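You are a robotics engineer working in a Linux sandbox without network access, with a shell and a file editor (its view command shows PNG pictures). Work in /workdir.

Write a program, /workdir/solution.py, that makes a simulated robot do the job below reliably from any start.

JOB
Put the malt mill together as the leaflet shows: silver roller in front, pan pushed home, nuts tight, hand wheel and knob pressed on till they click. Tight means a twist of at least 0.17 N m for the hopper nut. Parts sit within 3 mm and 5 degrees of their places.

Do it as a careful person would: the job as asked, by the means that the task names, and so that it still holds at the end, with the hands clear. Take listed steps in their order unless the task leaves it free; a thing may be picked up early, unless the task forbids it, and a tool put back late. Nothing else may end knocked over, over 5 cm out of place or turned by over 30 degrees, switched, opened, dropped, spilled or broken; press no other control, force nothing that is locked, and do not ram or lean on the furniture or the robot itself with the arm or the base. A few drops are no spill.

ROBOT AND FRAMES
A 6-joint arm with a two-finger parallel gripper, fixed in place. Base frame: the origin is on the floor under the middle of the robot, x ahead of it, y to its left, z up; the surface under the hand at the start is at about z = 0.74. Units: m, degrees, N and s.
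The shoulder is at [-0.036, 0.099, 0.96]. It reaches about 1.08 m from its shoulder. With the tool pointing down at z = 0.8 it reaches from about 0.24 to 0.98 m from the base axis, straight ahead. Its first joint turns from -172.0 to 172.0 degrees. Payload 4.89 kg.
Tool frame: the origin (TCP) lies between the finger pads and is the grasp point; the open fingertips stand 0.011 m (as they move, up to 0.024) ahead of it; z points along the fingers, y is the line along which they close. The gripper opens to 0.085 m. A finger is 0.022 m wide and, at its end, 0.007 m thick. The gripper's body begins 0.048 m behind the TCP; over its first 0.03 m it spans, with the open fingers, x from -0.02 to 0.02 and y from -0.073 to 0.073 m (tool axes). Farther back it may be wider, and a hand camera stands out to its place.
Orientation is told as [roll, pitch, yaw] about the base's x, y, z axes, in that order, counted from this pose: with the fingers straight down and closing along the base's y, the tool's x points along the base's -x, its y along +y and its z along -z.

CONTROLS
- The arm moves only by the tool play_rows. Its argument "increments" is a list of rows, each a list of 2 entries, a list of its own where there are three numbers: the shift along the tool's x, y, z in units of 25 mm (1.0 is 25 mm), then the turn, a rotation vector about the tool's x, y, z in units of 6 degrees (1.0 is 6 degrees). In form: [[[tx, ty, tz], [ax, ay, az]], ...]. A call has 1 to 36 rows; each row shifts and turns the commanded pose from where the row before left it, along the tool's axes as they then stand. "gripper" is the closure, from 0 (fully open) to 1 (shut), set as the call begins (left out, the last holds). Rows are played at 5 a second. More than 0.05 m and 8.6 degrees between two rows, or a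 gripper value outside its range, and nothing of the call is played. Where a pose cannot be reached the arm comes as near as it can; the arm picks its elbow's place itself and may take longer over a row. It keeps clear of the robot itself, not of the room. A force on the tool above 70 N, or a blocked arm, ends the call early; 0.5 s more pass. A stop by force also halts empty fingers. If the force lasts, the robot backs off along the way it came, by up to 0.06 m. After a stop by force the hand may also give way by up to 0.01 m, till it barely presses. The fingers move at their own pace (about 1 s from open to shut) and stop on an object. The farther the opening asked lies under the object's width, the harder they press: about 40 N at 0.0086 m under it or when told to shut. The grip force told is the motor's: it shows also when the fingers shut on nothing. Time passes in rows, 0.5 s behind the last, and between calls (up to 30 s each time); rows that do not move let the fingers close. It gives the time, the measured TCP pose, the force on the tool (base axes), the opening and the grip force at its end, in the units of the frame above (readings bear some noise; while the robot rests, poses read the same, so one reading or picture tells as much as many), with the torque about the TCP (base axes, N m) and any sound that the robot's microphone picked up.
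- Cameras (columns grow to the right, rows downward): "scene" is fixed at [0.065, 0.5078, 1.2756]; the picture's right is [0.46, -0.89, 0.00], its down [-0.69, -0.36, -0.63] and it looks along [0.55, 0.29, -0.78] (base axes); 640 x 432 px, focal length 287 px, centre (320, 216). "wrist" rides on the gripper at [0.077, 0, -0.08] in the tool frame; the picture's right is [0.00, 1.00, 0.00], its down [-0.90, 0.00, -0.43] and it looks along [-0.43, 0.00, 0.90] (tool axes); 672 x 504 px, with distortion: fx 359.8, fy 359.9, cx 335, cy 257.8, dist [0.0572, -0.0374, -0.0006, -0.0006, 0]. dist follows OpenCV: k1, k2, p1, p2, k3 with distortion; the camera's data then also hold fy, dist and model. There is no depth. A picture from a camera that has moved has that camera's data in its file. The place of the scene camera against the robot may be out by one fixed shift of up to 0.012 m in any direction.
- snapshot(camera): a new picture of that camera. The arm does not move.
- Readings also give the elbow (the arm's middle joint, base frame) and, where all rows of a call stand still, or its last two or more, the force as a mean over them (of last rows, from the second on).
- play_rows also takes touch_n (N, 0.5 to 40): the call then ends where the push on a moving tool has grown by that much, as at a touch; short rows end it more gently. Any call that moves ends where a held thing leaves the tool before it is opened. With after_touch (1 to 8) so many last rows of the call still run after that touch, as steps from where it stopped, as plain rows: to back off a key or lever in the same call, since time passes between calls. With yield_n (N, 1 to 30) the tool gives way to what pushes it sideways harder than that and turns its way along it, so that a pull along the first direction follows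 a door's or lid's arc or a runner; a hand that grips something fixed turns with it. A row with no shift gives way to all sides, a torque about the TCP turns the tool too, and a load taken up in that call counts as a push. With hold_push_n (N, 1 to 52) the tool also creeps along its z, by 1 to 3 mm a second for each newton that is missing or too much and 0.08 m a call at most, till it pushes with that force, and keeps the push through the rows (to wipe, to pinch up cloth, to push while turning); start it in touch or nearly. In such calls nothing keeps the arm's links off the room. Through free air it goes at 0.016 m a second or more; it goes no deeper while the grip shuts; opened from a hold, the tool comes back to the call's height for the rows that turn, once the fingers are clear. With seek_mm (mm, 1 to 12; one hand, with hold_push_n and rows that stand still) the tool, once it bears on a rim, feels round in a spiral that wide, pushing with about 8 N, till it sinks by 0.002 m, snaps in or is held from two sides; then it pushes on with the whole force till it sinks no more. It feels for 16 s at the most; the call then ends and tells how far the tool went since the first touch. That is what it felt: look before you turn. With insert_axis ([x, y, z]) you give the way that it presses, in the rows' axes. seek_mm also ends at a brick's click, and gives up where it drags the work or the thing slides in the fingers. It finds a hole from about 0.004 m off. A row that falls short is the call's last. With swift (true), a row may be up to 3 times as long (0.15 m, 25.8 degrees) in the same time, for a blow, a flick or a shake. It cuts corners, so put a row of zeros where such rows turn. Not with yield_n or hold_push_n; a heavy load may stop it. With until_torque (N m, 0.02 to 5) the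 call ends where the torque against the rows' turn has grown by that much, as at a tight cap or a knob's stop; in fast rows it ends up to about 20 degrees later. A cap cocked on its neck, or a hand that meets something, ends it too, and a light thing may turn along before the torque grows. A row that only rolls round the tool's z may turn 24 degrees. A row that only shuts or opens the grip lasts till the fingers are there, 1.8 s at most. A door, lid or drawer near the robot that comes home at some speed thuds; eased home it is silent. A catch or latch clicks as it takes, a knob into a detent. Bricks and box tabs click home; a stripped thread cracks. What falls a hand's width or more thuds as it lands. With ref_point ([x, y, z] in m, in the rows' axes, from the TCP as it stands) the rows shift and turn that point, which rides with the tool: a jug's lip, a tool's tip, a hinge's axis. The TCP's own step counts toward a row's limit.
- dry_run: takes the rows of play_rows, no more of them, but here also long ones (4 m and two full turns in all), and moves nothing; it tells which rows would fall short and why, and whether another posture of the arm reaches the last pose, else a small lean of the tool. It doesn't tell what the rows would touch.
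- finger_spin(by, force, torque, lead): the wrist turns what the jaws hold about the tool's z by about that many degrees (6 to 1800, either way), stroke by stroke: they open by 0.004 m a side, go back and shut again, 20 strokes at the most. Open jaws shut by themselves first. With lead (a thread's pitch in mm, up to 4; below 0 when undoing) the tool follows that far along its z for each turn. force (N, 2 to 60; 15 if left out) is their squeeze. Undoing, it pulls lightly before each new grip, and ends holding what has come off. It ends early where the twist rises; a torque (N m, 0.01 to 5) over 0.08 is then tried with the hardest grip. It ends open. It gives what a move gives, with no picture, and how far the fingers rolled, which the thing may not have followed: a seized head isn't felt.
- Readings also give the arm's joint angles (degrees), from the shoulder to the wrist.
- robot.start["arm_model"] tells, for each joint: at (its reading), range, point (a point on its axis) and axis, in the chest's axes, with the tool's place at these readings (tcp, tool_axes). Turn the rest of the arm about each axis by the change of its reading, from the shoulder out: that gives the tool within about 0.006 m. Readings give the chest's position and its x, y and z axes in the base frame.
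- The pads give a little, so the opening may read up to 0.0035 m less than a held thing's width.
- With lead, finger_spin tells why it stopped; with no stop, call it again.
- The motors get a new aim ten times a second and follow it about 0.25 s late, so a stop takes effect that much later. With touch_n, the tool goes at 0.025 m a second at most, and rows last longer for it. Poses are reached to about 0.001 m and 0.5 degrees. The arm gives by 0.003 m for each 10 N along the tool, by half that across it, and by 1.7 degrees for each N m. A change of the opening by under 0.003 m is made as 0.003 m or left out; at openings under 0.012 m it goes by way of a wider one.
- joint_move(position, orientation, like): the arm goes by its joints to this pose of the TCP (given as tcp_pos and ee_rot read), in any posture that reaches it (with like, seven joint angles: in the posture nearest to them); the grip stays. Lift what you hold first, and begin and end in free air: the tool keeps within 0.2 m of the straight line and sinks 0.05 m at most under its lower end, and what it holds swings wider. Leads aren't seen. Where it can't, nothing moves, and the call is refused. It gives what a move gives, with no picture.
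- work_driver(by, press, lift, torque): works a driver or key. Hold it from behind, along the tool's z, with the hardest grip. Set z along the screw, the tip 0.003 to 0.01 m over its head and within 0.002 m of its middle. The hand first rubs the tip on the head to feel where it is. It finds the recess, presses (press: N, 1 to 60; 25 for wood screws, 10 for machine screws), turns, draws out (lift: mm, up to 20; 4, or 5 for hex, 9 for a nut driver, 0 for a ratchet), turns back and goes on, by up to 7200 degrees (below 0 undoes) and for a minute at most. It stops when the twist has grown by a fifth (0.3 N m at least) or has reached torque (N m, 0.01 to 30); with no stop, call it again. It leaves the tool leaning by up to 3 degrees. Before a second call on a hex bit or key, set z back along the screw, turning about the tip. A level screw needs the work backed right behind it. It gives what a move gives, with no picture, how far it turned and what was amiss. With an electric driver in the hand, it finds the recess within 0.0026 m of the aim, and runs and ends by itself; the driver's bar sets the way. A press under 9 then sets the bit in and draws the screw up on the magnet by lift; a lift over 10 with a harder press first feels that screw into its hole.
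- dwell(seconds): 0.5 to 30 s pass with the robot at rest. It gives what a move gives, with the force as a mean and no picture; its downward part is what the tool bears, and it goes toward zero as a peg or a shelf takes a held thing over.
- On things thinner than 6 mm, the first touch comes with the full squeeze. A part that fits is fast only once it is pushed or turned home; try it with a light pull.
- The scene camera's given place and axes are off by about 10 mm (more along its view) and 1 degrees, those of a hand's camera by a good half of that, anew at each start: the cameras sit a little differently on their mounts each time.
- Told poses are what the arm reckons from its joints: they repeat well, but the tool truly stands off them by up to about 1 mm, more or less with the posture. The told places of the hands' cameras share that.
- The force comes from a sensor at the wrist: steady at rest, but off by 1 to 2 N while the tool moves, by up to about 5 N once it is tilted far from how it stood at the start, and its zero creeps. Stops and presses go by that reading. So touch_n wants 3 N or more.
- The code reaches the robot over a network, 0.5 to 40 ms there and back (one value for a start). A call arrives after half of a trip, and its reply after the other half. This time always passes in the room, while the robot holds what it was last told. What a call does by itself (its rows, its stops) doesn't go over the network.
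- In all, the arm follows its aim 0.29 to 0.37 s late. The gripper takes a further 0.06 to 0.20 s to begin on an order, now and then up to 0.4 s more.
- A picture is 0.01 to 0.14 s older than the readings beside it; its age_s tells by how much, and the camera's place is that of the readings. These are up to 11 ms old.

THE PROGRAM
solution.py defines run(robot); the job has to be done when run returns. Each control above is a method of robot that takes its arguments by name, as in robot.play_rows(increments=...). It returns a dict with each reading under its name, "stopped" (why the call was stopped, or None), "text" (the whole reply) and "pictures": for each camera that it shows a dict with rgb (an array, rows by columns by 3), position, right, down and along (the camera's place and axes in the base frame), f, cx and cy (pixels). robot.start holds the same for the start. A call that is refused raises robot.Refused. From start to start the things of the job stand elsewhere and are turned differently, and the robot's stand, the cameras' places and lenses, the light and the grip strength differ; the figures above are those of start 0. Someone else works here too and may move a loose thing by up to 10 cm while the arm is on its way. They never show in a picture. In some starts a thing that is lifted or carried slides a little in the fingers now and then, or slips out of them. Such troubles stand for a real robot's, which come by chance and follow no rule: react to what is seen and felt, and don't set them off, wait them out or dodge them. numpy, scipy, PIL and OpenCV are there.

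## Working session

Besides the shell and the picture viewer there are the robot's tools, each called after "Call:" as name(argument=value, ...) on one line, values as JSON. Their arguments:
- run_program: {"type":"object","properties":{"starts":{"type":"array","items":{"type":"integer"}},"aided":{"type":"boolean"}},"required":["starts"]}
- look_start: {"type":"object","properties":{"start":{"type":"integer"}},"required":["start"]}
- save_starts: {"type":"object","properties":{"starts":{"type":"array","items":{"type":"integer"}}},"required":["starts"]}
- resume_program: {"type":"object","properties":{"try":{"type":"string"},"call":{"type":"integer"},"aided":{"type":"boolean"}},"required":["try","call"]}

Start 0 reads:
time_s: 0.0
tcp_pos: [0.3643, 0.4812, 1.079]
ee_rot: [0.0, -0.1, 0.1]
force: [0.0, 0.0, 0.0]
torque: [0.0, 0.0, 0.0]
grip_width: 0.0851
finger_force: 0.0
joint angles: [44.1, 8.9, 0.0, 89.7, 98.7, 90.0, 44.0]
elbow: [0.1022, 0.0511, 1.3802]
chest position: [0.0001, 0.0001, 0.9599]
chest axes: [[1.0, 0.0, 0.0], [0.0, 1.0, 0.0], [0.0, 0.0, 1.0]]
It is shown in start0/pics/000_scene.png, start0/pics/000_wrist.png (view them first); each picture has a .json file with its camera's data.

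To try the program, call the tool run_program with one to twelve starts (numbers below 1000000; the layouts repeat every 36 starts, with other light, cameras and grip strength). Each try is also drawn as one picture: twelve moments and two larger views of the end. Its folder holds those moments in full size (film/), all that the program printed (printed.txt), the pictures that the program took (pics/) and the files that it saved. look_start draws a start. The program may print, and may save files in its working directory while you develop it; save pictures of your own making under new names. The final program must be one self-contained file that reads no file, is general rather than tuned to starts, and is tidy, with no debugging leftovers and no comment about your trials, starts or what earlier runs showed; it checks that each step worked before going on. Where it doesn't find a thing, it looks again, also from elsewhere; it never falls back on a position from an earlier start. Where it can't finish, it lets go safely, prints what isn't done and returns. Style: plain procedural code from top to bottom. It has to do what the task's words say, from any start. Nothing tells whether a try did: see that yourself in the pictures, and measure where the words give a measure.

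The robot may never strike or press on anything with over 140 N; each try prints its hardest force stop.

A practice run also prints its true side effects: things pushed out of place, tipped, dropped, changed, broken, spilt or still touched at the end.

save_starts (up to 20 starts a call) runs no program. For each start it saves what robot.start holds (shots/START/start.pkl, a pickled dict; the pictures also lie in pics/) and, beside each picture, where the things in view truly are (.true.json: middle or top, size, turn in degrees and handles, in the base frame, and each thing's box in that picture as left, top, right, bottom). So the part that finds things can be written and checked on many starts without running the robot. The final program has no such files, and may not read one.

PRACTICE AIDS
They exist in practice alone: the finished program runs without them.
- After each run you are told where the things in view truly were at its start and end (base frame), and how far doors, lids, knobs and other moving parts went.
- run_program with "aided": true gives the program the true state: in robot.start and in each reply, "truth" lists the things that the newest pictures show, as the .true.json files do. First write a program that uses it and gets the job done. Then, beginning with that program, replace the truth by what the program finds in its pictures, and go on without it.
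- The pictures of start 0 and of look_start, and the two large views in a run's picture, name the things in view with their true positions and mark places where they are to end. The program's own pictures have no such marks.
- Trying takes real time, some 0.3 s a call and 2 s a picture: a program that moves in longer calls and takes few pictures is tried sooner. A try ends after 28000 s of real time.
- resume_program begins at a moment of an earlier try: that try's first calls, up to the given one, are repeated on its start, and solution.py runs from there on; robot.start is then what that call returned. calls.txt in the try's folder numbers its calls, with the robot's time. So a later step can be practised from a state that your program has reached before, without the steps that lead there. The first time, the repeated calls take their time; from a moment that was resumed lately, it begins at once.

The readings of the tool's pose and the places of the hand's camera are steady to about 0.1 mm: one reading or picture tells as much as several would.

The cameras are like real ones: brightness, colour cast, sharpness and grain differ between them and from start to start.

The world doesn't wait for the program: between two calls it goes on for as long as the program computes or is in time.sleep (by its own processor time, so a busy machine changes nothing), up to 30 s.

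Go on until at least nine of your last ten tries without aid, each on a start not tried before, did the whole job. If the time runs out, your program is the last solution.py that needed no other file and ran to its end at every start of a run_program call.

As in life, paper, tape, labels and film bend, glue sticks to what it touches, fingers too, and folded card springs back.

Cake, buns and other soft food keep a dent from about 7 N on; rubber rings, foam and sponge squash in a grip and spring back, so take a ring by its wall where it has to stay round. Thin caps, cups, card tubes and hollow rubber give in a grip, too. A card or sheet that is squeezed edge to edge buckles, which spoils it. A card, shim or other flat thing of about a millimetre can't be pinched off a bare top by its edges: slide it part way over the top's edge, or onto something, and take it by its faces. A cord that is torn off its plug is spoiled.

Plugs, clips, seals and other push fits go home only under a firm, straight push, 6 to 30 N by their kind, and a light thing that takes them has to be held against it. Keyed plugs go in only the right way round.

```bash
cd /workdir; ls -laR . | head -50; cat start0/pics/*.json; nproc; free -g; python3 -V
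```

```text
.:
total 16
drwxr-xr-x  4 agent agent 4096 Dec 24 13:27 .
drwxr-xr-x 22 root  root  4096 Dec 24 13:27 ..
drwxr-xr-x  2 agent agent 4096 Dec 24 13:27 pics
drwxr-xr-x  3 agent agent 4096 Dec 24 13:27 start0

./pics:
total 8
drwxr-xr-x 2 agent agent 4096 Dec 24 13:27 .
drwxr-xr-x 4 agent agent 4096 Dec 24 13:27 ..

./start0:
total 12
drwxr-xr-x 3 agent agent 4096 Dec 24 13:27 .
drwxr-xr-x 4 agent agent 4096 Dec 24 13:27 ..
drwxr-xr-x 2 agent agent 4096 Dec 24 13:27 pics

./start0/pics:
total 892
drwxr-xr-x 2 agent agent   4096 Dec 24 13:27 .
drwxr-xr-x 3 agent agent   4096 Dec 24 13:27 ..
-rw-r--r-- 1 agent agent    195 Jan  1  1970 000_scene.json
-rw-r--r-- 1 agent agent 390262 Jan  1  1970 000_scene.png
-rw-r--r-- 1 agent agent    275 Jan  1  1970 000_wrist.json
-rw-r--r-- 1 agent agent 501568 Jan  1  1970 000_wrist.png
{"position": [0.065, 0.5078, 1.2756], "right": [0.4636, -0.8861, 0.0], "down": [-0.6912, -0.3616, -0.6256], "along": [0.5543, 0.29, -0.7801], "f": 286.7, "cx": 320.0, "cy": 216.0, "age_s": 0.125}{"position": [0.2875, 0.4812, 1.158], "right": [-0.0015, 1.0, -0.0007], "down": [0.9021, 0.0017, 0.4314], "along": [0.4314, 0.0001, -0.9021], "f": 359.8, "cx": 335.0, "cy": 257.8, "fy": 359.9, "dist": [0.0572, -0.0374, -0.0006, -0.0006, 0], "model": "radial", "age_s": 0.013}2
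               total        used        free      shared  buff/cache   available
Mem:               3           0           3           0           0           3
Swap:              0           0           0
Python 3.13.15
```

View /workdir/start0/pics/000_scene.png

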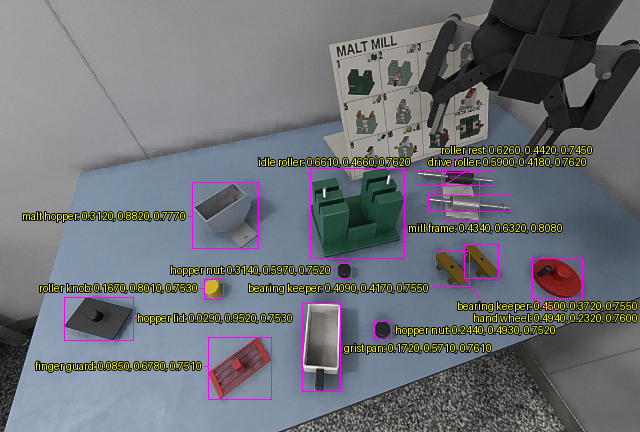

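View /workdir/start0/pics/000_wrist.png

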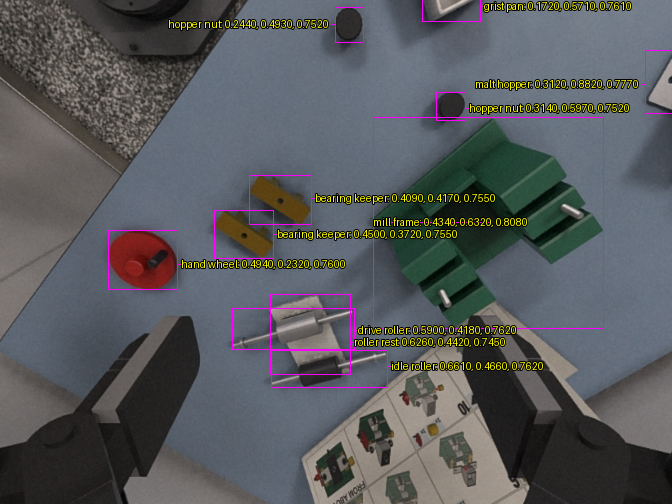

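Call:
save_starts(starts=[0,1,2,3,4,5,6,7,8,9,10,11,12,13,14,15,16,17,18,19])

```text
shots/0: start.pkl, pics/000_scene.true.json, pics/000_wrist.true.json
shots/1: start.pkl, pics/000_scene.true.json, pics/000_wrist.true.json
shots/2: start.pkl, pics/000_scene.true.json, pics/000_wrist.true.json
shots/3: start.pkl, pics/000_scene.true.json, pics/000_wrist.true.json
shots/4: start.pkl, pics/000_scene.true.json, pics/000_wrist.true.json
shots/5: start.pkl, pics/000_scene.true.json, pics/000_wrist.true.json
shots/6: start.pkl, pics/000_scene.true.json, pics/000_wrist.true.json
shots/7: start.pkl, pics/000_scene.true.json, pics/000_wrist.true.json
shots/8: start.pkl, pics/000_scene.true.json, pics/000_wrist.true.json
shots/9: start.pkl, pics/000_scene.true.json, pics/000_wrist.true.json
shots/10: start.pkl, pics/000_scene.true.json, pics/000_wrist.true.json
shots/11: start.pkl, pics/000_scene.true.json, pics/000_wrist.true.json
shots/12: start.pkl, pics/000_scene.true.json, pics/000_wrist.true.json
shots/13: start.pkl, pics/000_scene.true.json, pics/000_wrist.true.json
shots/14: start.pkl, pics/000_scene.true.json, pics/000_wrist.true.json
shots/15: start.pkl, pics/000_scene.true.json, pics/000_wrist.true.json
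shots/16: start.pkl, pics/000_scene.true.json, pics/000_wrist.true.json
shots/17: start.pkl, pics/000_scene.true.json, pics/000_wrist.true.json
shots/18: start.pkl, pics/000_scene.true.json, pics/000_wrist.true.json
shots/19: start.pkl, pics/000_scene.true.json, pics/000_wrist.true.json
```

Call:
look_start(start=1)

```text
time_s: 0.0
tcp_pos: [0.0332, 0.4955, 1.0938]
ee_rot: [0.0, 0.0, -0.1]
force: [0.0, 0.0, 0.0]
torque: [0.0, 0.0, 0.0]
grip_width: 0.0851
finger_force: 0.0
joint angles: [77.4, -1.5, 0.0, 98.7, 97.2, 90.0, 77.5]
elbow: [0.051, -0.0091, 1.3851]
chest position: [0.0, -0.0, 0.96]
chest axes: [[1.0, 0.0, 0.0], [0.0, 1.0, 0.0], [0.0, 0.0, 1.0]]
pictures: runs/002_start1/pics/000_scene.png, runs/002_start1/pics/000_wrist.png
```

```bash
cd /workdir; ls -R shots/0 runs; cat shots/0/pics/000_scene.true.json; echo; python3 -c "
import pickle
d=pickle.load(open('shots/0/start.pkl','rb'))
for k,v in d.items():
    if k=='pictures':
        for c,p in v.items(): print(c,{a:(b if a!='rgb' else b.shape) for a,b in p.items()})
    else: print(k,v)
"; pip list 2>/dev/null
```

```text
runs:
002_start1

runs/002_start1:
pics

runs/002_start1/pics:
000_scene.json
000_scene.png
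000_wrist.json
000_wrist.png

shots/0:
pics
start.pkl

shots/0/pics:
000_scene.json
000_scene.png
000_scene.true.json
000_wrist.json
000_wrist.png
000_wrist.true.json
{"time_s": 0.0, "things": [{"name": "mill frame", "centre": [0.434, 0.632, 0.808], "size": [0.166, 0.14, 0.137], "yaw": 132.0, "tilt": 0, "foot_top_z": [0.74, 0.877], "box": [310, 168, 404, 258]}, {"name": "grist pan", "centre": [0.172, 0.571, 0.761], "size": [0.055, 0.126, 0.042], "yaw": -66.0, "tilt": 0, "foot_top_z": [0.74, 0.782], "box": [302, 303, 340, 391]}, {"name": "drive roller", "centre": [0.59, 0.418, 0.762], "size": [0.032, 0.032, 0.175], "yaw": -161.0, "tilt": 90, "foot_top_z": [0.745, 0.779], "box": [428, 195, 511, 211]}, {"name": "idle roller", "centre": [0.661, 0.466, 0.762], "size": [0.032, 0.032, 0.175], "yaw": -161.0, "tilt": 90, "foot_top_z": [0.745, 0.779], "box": [417, 170, 493, 185]}, {"name": "bearing keeper", "centre": [0.409, 0.417, 0.755], "size": [0.022, 0.068, 0.03], "yaw": -35.0, "tilt": 0, "foot_top_z": [0.74, 0.77], "box": [435, 251, 469, 286]}, {"name": "bearing keeper", "centre": [0.45, 0.372, 0.755], "size": [0.022, 0.068, 0.03], "yaw": 142.0, "tilt": 0, "foot_top_z": [0.74, 0.77], "box": [464, 244, 498, 278]}, {"name": "malt hopper", "centre": [0.312, 0.882, 0.777], "size": [0.152, 0.1, 0.074], "yaw": -107.0, "tilt": 0, "foot_top_z": [0.74, 0.814], "box": [192, 182, 258, 248]}, {"name": "finger guard", "centre": [0.085, 0.678, 0.751], "size": [0.046, 0.092, 0.023], "yaw": 65.0, "tilt": 0, "foot_top_z": [0.74, 0.763], "box": [208, 337, 271, 399]}, {"name": "hopper lid", "centre": [0.029, 0.952, 0.753], "size": [0.056, 0.102, 0.027], "yaw": -166.0, "tilt": 0, "foot_top_z": [0.74, 0.767], "box": [64, 297, 133, 340]}, {"name": "hopper nut", "centre": [0.244, 0.493, 0.752], "size":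 [0.025, 0.025, 0.024], "yaw": 148.0, "tilt": 0, "foot_top_z": [0.74, 0.764], "box": [374, 321, 391, 339]}, {"name": "hopper nut", "centre": [0.314, 0.597, 0.752], "size": [0.025, 0.025, 0.024], "yaw": -80.0, "tilt": 0, "foot_top_z": [0.74, 0.764], "box": [337, 263, 351, 278]}, {"name": "hand wheel", "centre": [0.494, 0.232, 0.76], "size": [0.08, 0.08, 0.04], "yaw": 112.0, "tilt": 0, "foot_top_z": [0.74, 0.78], "box": [532, 258, 582, 298]}, {"name": "roller knob", "centre": [0.167, 0.801, 0.753], "size": [0.028, 0.028, 0.026], "yaw": -26.0, "tilt": 0, "foot_top_z": [0.74, 0.766], "box": [204, 279, 223, 299]}, {"name": "roller rest", "centre": [0.626, 0.442, 0.745], "size": [0.07, 0.14, 0.011], "yaw": -71.0, "tilt": 0, "foot_top_z": [0.74, 0.751], "box": [441, 172, 479, 221]}]}
stopped None
text time_s: 0.0
tcp_pos: [0.3643, 0.4812, 1.079]
ee_rot: [0.0, -0.1, 0.1]
force: [0.0, 0.0, 0.0]
torque: [0.0, 0.0, 0.0]
grip_width: 0.0851
finger_force: 0.0
joint angles: [44.1, 8.9, 0.0, 89.7, 98.7, 90.0, 44.0]
elbow: [0.1022, 0.0511, 1.3802]
chest position: [0.0001, 0.0001, 0.9599]
chest axes: [[1.0, 0.0, 0.0], [0.0, 1.0, 0.0], [0.0, 0.0, 1.0]]
time_s 0.0
tcp_pos [0.3643, 0.4812, 1.079]
ee_rot [0.0, -0.1, 0.1]
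force [0.0, 0.0, 0.0]
torque [0.0, 0.0, 0.0]
grip_width 0.0851
finger_force 0.0
joint angles [44.1, 8.9, 0.0, 89.7, 98.7, 90.0, 44.0]
elbow [0.1022, 0.0511, 1.3802]
chest position [0.0001, 0.0001, 0.9599]
chest axes [[1.0, 0.0, 0.0], [0.0, 1.0, 0.0], [0.0, 0.0, 1.0]]
scene {'position': array([0.065 , 0.5078, 1.2756]), 'right': array([ 0.4636, -0.8861,  0.    ]), 'down': array([-0.6912, -0.3616, -0.6256]), 'along': array([ 0.5543,  0.29  , -0.7801]), 'f': 286.7, 'cx': 320.0, 'cy': 216.0, 'age_s': 0.125, 'rgb': (432, 640, 3)}
wrist {'position': array([0.2875, 0.4812, 1.158 ]), 'right': array([-1.5e-03,  1.0e+00, -7.0e-04]), 'down': array([0.9021, 0.0017, 0.4314]), 'along': array([ 4.314e-01,  1.000e-04, -9.021e-01]), 'f': 359.8, 'cx': 335.0, 'cy': 257.8, 'fy': 359.9, 'dist': array([ 0.0572, -0.0374, -0.0006, -0.0006,  0.    ]), 'model': 'radial', 'age_s': 0.013, 'rgb': (504, 672, 3)}
arm_model {'at': [44.1, 8.91, 0.0, 89.73, 98.69, 90.04, 44.04], 'range': [[-170.0, 170.0], [-95.0, 112.0], [0.0, 0.0], [2.0, 164.0], [-66.0, 273.0], [-170.0, 170.0], [-175.0, 175.0]], 'point': [[0.06, 0.0, 0.0], [-0.036, 0.0991, 0.0], [-0.036, 0.0991, 0.0], [0.1024, 0.0508, 0.4199], [0.3807, 0.3206, 0.361], [0.2923, 0.4118, 0.361], [0.3642, 0.4813, 0.261]], 'axis': [[0.0, 0.0, 1.0], [-0.6959, 0.7181, 0.0], [0.0, 0.0, 0.0], [-0.6959, 0.7181, 0.0], [0.6959, -0.7181, 0.0], [-0.7181, -0.6959, -0.0008], [0.001, 0.0, -1.0]], 'slides': [False, False, False, False, False, False, False], 'tcp': [0.3644, 0.4813, 0.119], 'tool_axes': [[-1.0, -0.0011, -0.001], [-0.0011, 1.0, 0.0], [0.001, 0.0, -1.0]]}
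```

View /workdir/runs/002_start1/pics/000_scene.png

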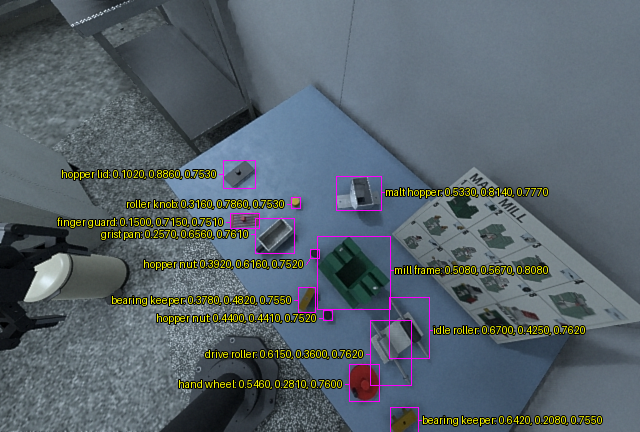

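View /workdir/runs/002_start1/pics/000_wrist.png

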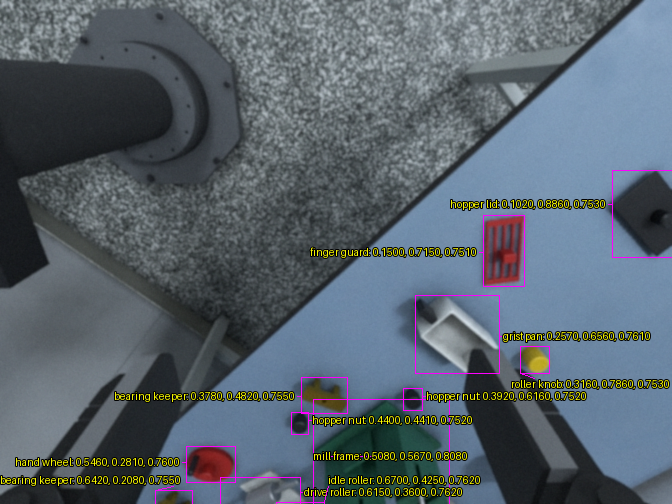

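Call:
save_starts(starts=[20,21,22,23,24,25,26,27,28,29,30,31,32,33,34,35])

```text
shots/20: start.pkl, pics/000_scene.true.json, pics/000_wrist.true.json
shots/21: start.pkl, pics/000_scene.true.json, pics/000_wrist.true.json
shots/22: start.pkl, pics/000_scene.true.json, pics/000_wrist.true.json
shots/23: start.pkl, pics/000_scene.true.json, pics/000_wrist.true.json
shots/24: start.pkl, pics/000_scene.true.json, pics/000_wrist.true.json
shots/25: start.pkl, pics/000_scene.true.json, pics/000_wrist.true.json
shots/26: start.pkl, pics/000_scene.true.json, pics/000_wrist.true.json
shots/27: start.pkl, pics/000_scene.true.json, pics/000_wrist.true.json
shots/28: start.pkl, pics/000_scene.true.json, pics/000_wrist.true.json
shots/29: start.pkl, pics/000_scene.true.json, pics/000_wrist.true.json
shots/30: start.pkl, pics/000_scene.true.json, pics/000_wrist.true.json
shots/31: start.pkl, pics/000_scene.true.json, pics/000_wrist.true.json
shots/32: start.pkl, pics/000_scene.true.json, pics/000_wrist.true.json
shots/33: start.pkl, pics/000_scene.true.json, pics/000_wrist.true.json
shots/34: start.pkl, pics/000_scene.true.json, pics/000_wrist.true.json
shots/35: start.pkl, pics/000_scene.true.json, pics/000_wrist.true.json
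```

```bash
cd /workdir; mkdir -p dev; cat > dev/mont.py <<'E'
import pickle,numpy as np,cv2,sys
def mont(ims,cols):
    h=max(i.shape[0] for i in ims);w=max(i.shape[1] for i in ims)
    rows=(len(ims)+cols-1)//cols
    M=np.zeros((rows*h,cols*w,3),np.uint8)
    for k,i in enumerate(ims):
        r,c=divmod(k,cols);M[r*h:r*h+i.shape[0],c*w:c*w+i.shape[1]]=i
    return M
if __name__=='__main__':
  for g in range(3):
    ims=[]
    for s in range(g*12,g*12+12):
        d=pickle.load(open(f'shots/{s}/start.pkl','rb'))
        im=d['pictures']['scene']['rgb'][:,:,::-1].copy()
        cv2.putText(im,str(s),(5,25),0,1,(0,255,255),2)
        ims.append(im)
    cv2.imwrite(f'dev/scenes{g}.png',mont(ims,3))
E
python3 dev/mont.py
```

```text
(no output)
```

View /workdir/dev/scenes0.png

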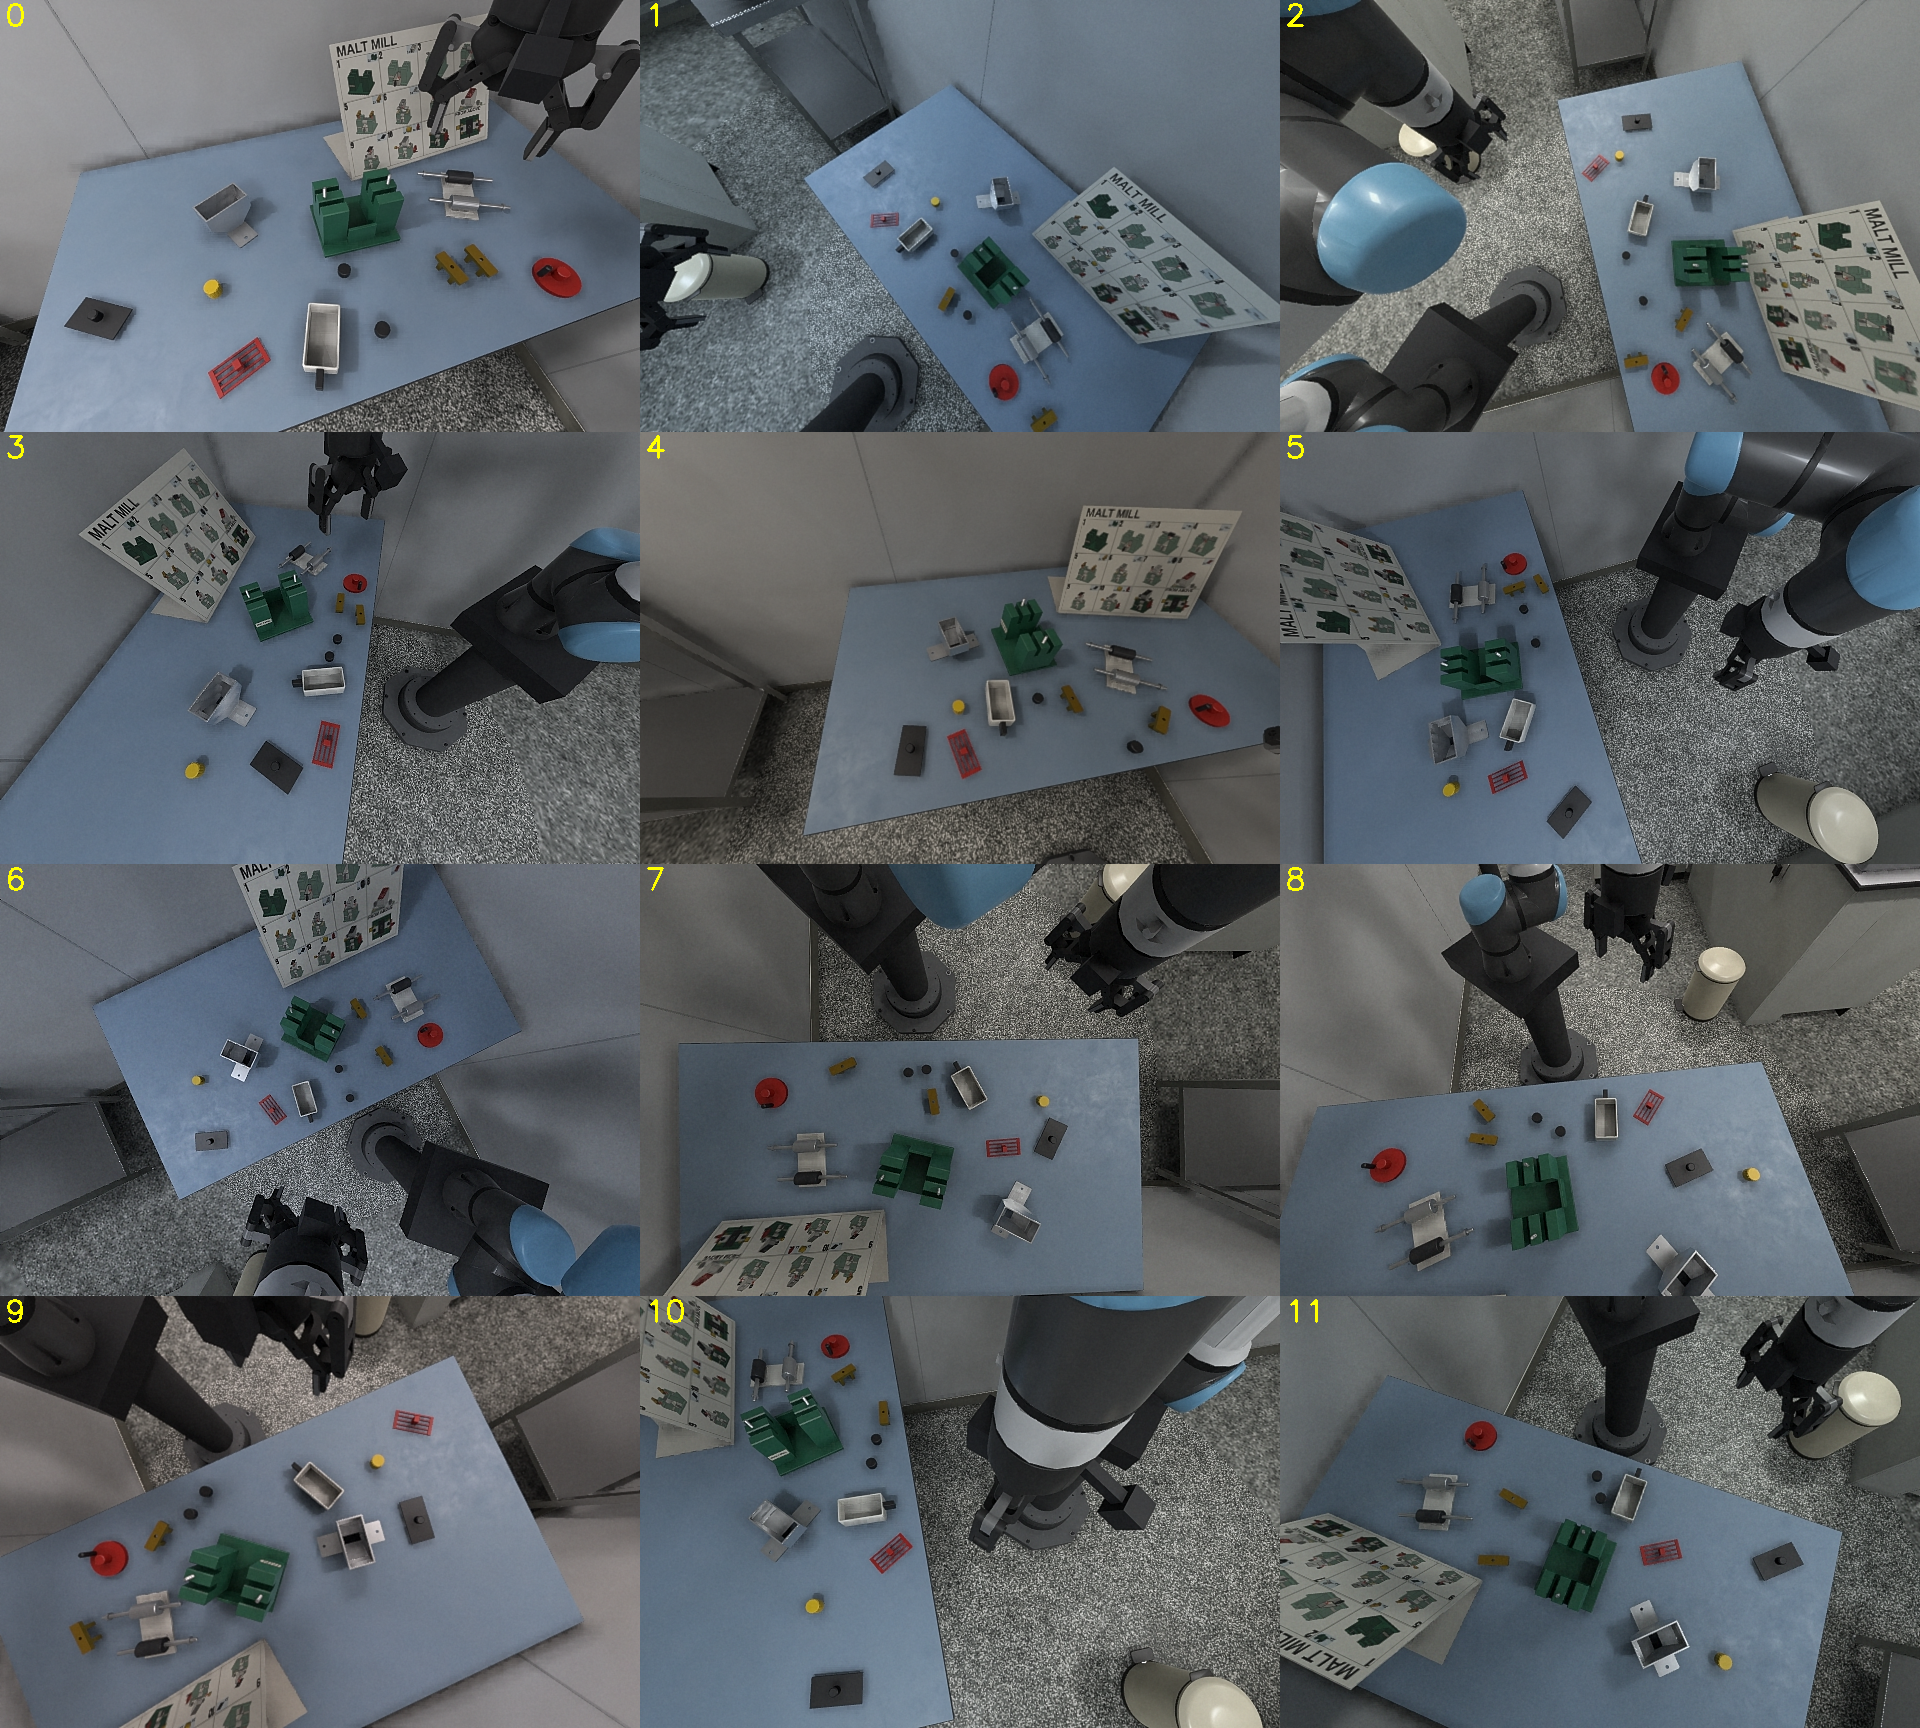

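```bash
cd /workdir; cat > dev/lay.py <<'E'
import json,pickle,numpy as np
for s in range(36):
    d=pickle.load(open(f'shots/{s}/start.pkl','rb'))
    T={}
    for c in ('scene','wrist'):
        for t in json.load(open(f'shots/{s}/pics/000_{c}.true.json'))['things']:
            T[(t['name'],tuple(t['centre']))]=t
    f=[t for t in T.values() if t['name']=='mill frame']
    f=f[0] if f else None
    print(s,len(T),'frame',f and (f['centre'],f['yaw'],f['size'],f['foot_top_z']),'tcp',d['tcp_pos'],d['ee_rot'],'cam',np.round(d['pictures']['scene']['position'],2),d['chest position'],round(d['pictures']['wrist']['f']))
E
python3 dev/lay.py
```

```text
0 14 frame ([0.434, 0.632, 0.808], 132.0, [0.166, 0.14, 0.137], [0.74, 0.877]) tcp [0.3643, 0.4812, 1.079] [0.0, -0.1, 0.1] cam [0.06 0.51 1.28] [0.0001, 0.0001, 0.9599] 360
1 13 frame ([0.508, 0.567, 0.808], 134.0, [0.166, 0.14, 0.137], [0.74, 0.877]) tcp [0.0332, 0.4955, 1.0938] [0.0, 0.0, -0.1] cam [0.4  0.51 1.43] [0.0, -0.0, 0.96] 360
2 13 frame ([0.494, 0.644, 0.808], 33.0, [0.166, 0.14, 0.137], [0.74, 0.877]) tcp [-0.0703, 0.5545, 1.0434] [0.1, 0.0, 0.0] cam [0.22 0.5  1.43] [0.0001, 0.0002, 0.9599] 360
3 14 frame ([0.47, 0.543, 0.808], -98.0, [0.166, 0.14, 0.137], [0.74, 0.877]) tcp [0.3703, 0.4005, 1.0364] [-0.1, 0.0, 0.0] cam [0.06 0.64 1.27] [0.0001, 0.0002, 0.96] 360
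4 14 frame ([0.458, 0.715, 0.808], -131.0, [0.166, 0.14, 0.137], [0.74, 0.877]) tcp [0.269, 0.3856, 1.0511] [0.1, -0.1, 0.1] cam [0.06 0.66 1.27] [0.0, -0.0001, 0.96] 360
5 13 frame ([0.391, 0.636, 0.808], 37.0, [0.166, 0.14, 0.137], [0.74, 0.877]) tcp [-0.1031, 0.4268, 1.0234] [-0.1, 0.1, 0.1] cam [0.05 0.64 1.43] [-0.0001, -0.0, 0.9602] 360
6 13 frame ([0.376, 0.587, 0.808], 82.0, [0.166, 0.14, 0.137], [0.74, 0.877]) tcp [0.0391, 0.4674, 1.1121] [0.0, 0.0, 0.0] cam [0.22 0.5  1.43] [-0.0, 0.0001, 0.96] 360
7 13 frame ([0.437, 0.584, 0.808], 120.0, [0.166, 0.14, 0.137], [0.74, 0.877]) tcp [-0.0223, 0.523, 1.0467] [0.0, 0.0, 0.0] cam [0.22 0.5  1.43] [0.0002, -0.0, 0.96] 360
8 13 frame ([0.489, 0.54, 0.808], 51.0, [0.166, 0.14, 0.137], [0.74, 0.877]) tcp [0.0932, 0.4459, 1.0877] [0.0, 0.0, 0.0] cam [0.39 0.64 1.43] [0.0, 0.0001, 0.96] 360
9 13 frame ([0.39, 0.537, 0.808], -86.0, [0.166, 0.14, 0.137], [0.74, 0.877]) tcp [0.0836, 0.5528, 1.023] [-0.1, 0.1, -0.2] cam [0.22 0.65 1.27] [0.0001, -0.0001, 0.9602] 360
10 13 frame ([0.607, 0.517, 0.808], -118.0, [0.166, 0.14, 0.137], [0.74, 0.877]) tcp [0.0624, 0.5122, 1.1168] [0.0, 0.0, 0.0] cam [0.05 0.64 1.43] [-0.0001, 0.0001, 0.9599] 360
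11 13 frame ([0.441, 0.595, 0.808], 45.0, [0.166, 0.14, 0.137], [0.74, 0.877]) tcp [0.0808, 0.5163, 1.0404] [0.1, 0.0, 0.0] cam [0.4  0.64 1.43] [-0.0, -0.0001, 0.9599] 360
12 13 frame ([0.487, 0.627, 0.808], 126.0, [0.166, 0.14, 0.137], [0.74, 0.877]) tcp [0.1017, 0.5327, 1.0625] [0.0, 0.0, 0.0] cam [0.39 0.5  1.43] [0.0, -0.0001, 0.9599] 360
13 13 frame ([0.467, 0.639, 0.808], -58.0, [0.166, 0.14, 0.137], [0.74, 0.877]) tcp [-0.0664, 0.4692, 1.0914] [0.0, 0.0, 0.0] cam [0.39 0.65 1.43] [-0.0001, 0.0002, 0.96] 360
14 13 frame ([0.528, 0.554, 0.808], -136.0, [0.166, 0.14, 0.137], [0.74, 0.877]) tcp [-0.0616, 0.4999, 1.0893] [0.0, 0.0, -0.1] cam [0.05 0.51 1.43] [0.0, 0.0001, 0.9601] 360
15 13 frame ([0.454, 0.622, 0.808], -40.0, [0.166, 0.14, 0.137], [0.74, 0.877]) tcp [0.2702, 0.3562, 1.0796] [0.0, 0.0, 0.1] cam [0.23 0.65 1.43] [-0.0001, -0.0001, 0.9601] 360
16 13 frame ([0.537, 0.645, 0.808], -54.0, [0.166, 0.14, 0.137], [0.74, 0.877]) tcp [0.0245, 0.495, 1.1139] [0.0, 0.0, 0.0] cam [0.4  0.64 1.43] [-0.0, 0.0, 0.9598] 360
17 13 frame ([0.475, 0.533, 0.808], -117.0, [0.166, 0.14, 0.137], [0.74, 0.877]) tcp [0.2126, 0.6023, 1.0239] [0.0, 0.0, 0.0] cam [0.4  0.65 1.43] [0.0, -0.0, 0.9599] 360
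18 13 frame ([0.543, 0.479, 0.808], 143.0, [0.166, 0.14, 0.137], [0.74, 0.877]) tcp [0.4023, 0.1846, 1.0861] [0.0, 0.0, 0.0] cam [0.23 0.49 1.43] [-0.0003, 0.0, 0.96] 360
19 13 frame ([0.529, 0.596, 0.808], 158.0, [0.166, 0.14, 0.137], [0.74, 0.877]) tcp [0.4973, 0.2116, 1.1223] [0.0, 0.0, 0.2] cam [ 0.05 -0.48  1.44] [-0.0001, 0.0001, 0.96] 360
20 13 frame ([0.488, 0.583, 0.808], 57.0, [0.166, 0.14, 0.137], [0.74, 0.877]) tcp [0.3446, 0.3195, 1.0928] [0.0, 0.0, 0.0] cam [0.06 0.51 1.27] [-0.0002, 0.0001, 0.9599] 360
21 13 frame ([0.522, 0.679, 0.808], -54.0, [0.166, 0.14, 0.137], [0.74, 0.877]) tcp [0.0647, 0.5227, 1.021] [0.0, 0.0, 0.0] cam [0.4  0.65 1.43] [-0.0001, 0.0, 0.96] 360
22 13 frame ([0.549, 0.566, 0.808], -36.0, [0.166, 0.14, 0.137], [0.74, 0.877]) tcp [0.1454, 0.5575, 1.1232] [0.0, 0.0, 0.0] cam [0.39 0.65 1.43] [0.0001, 0.0001, 0.9601] 360
23 13 frame ([0.534, 0.47, 0.808], -76.0, [0.166, 0.14, 0.137], [0.74, 0.877]) tcp [0.2891, 0.4828, 1.0353] [0.1, -0.1, 0.1] cam [ 0.23 -0.48  1.44] [-0.0002, 0.0, 0.9601] 360
24 13 frame ([0.56, 0.56, 0.808], -45.0, [0.166, 0.14, 0.137], [0.74, 0.877]) tcp [0.3197, 0.4335, 1.0695] [0.0, 0.1, 0.1] cam [0.22 0.64 1.43] [0.0001, -0.0001, 0.9601] 360
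25 13 frame ([0.579, 0.592, 0.808], 0.0, [0.166, 0.14, 0.137], [0.74, 0.877]) tcp [0.538, 0.1558, 1.0871] [0.0, 0.0, 0.0] cam [0.4  0.64 1.43] [0.0, 0.0, 0.9602] 360
26 13 frame ([0.547, 0.56, 0.808], -137.0, [0.166, 0.14, 0.137], [0.74, 0.877]) tcp [0.0234, 0.5461, 1.029] [0.0, 0.0, 0.0] cam [0.06 0.65 1.43] [-0.0001, 0.0, 0.9601] 360
27 13 frame ([0.347, 0.555, 0.808], -48.0, [0.166, 0.14, 0.137], [0.74, 0.877]) tcp [0.1247, 0.4832, 1.1134] [0.0, -0.1, 0.1] cam [0.39 0.65 1.43] [-0.0, 0.0001, 0.96] 360
28 13 frame ([0.325, 0.61, 0.808], 37.0, [0.166, 0.14, 0.137], [0.74, 0.877]) tcp [-0.0245, 0.5687, 1.1101] [0.0, 0.0, 0.0] cam [0.39 0.64 1.43] [0.0001, 0.0002, 0.96] 360
29 13 frame ([0.466, 0.555, 0.808], 138.0, [0.166, 0.14, 0.137], [0.74, 0.877]) tcp [0.2947, 0.3354, 1.0361] [0.0, 0.0, 0.0] cam [0.41 0.5  1.43] [-0.0, 0.0001, 0.9601] 360
30 13 frame ([0.405, -0.606, 0.808], -156.0, [0.166, 0.14, 0.137], [0.74, 0.877]) tcp [0.5638, -0.1764, 1.1211] [0.0, 0.0, 0.0] cam [ 0.06 -0.65  1.43] [-0.0002, 0.0002, 0.9602] 360
31 13 frame ([0.504, 0.512, 0.808], -133.0, [0.166, 0.14, 0.137], [0.74, 0.877]) tcp [0.0354, 0.4674, 1.0929] [0.0, 0.0, 0.0] cam [0.22 0.64 1.43] [0.0001, 0.0001, 0.9599] 360
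32 13 frame ([0.603, 0.59, 0.808], -52.0, [0.166, 0.14, 0.137], [0.74, 0.877]) tcp [0.3926, 0.1902, 1.0472] [0.0, 0.0, 0.0] cam [0.23 0.49 1.43] [-0.0001, -0.0001, 0.9598] 360
33 14 frame ([0.549, 0.483, 0.808], -7.0, [0.166, 0.14, 0.137], [0.74, 0.877]) tcp [0.5332, 0.1721, 1.0205] [0.0, 0.0, 0.0] cam [0.23 0.5  1.43] [-0.0, 0.0001, 0.9601] 360
34 13 frame ([0.557, 0.623, 0.808], -8.0, [0.166, 0.14, 0.137], [0.74, 0.877]) tcp [0.3283, 0.5489, 1.0949] [0.0, 0.0, 0.0] cam [ 0.06 -0.48  1.44] [0.0002, -0.0001, 0.96] 360
35 14 frame ([0.493, 0.631, 0.808], -54.0, [0.166, 0.14, 0.137], [0.74, 0.877]) tcp [0.5718, 0.2807, 1.1117] [0.0, 0.0, 0.0] cam [0.4  0.64 1.43] [0.0001, -0.0001, 0.9599] 360
```

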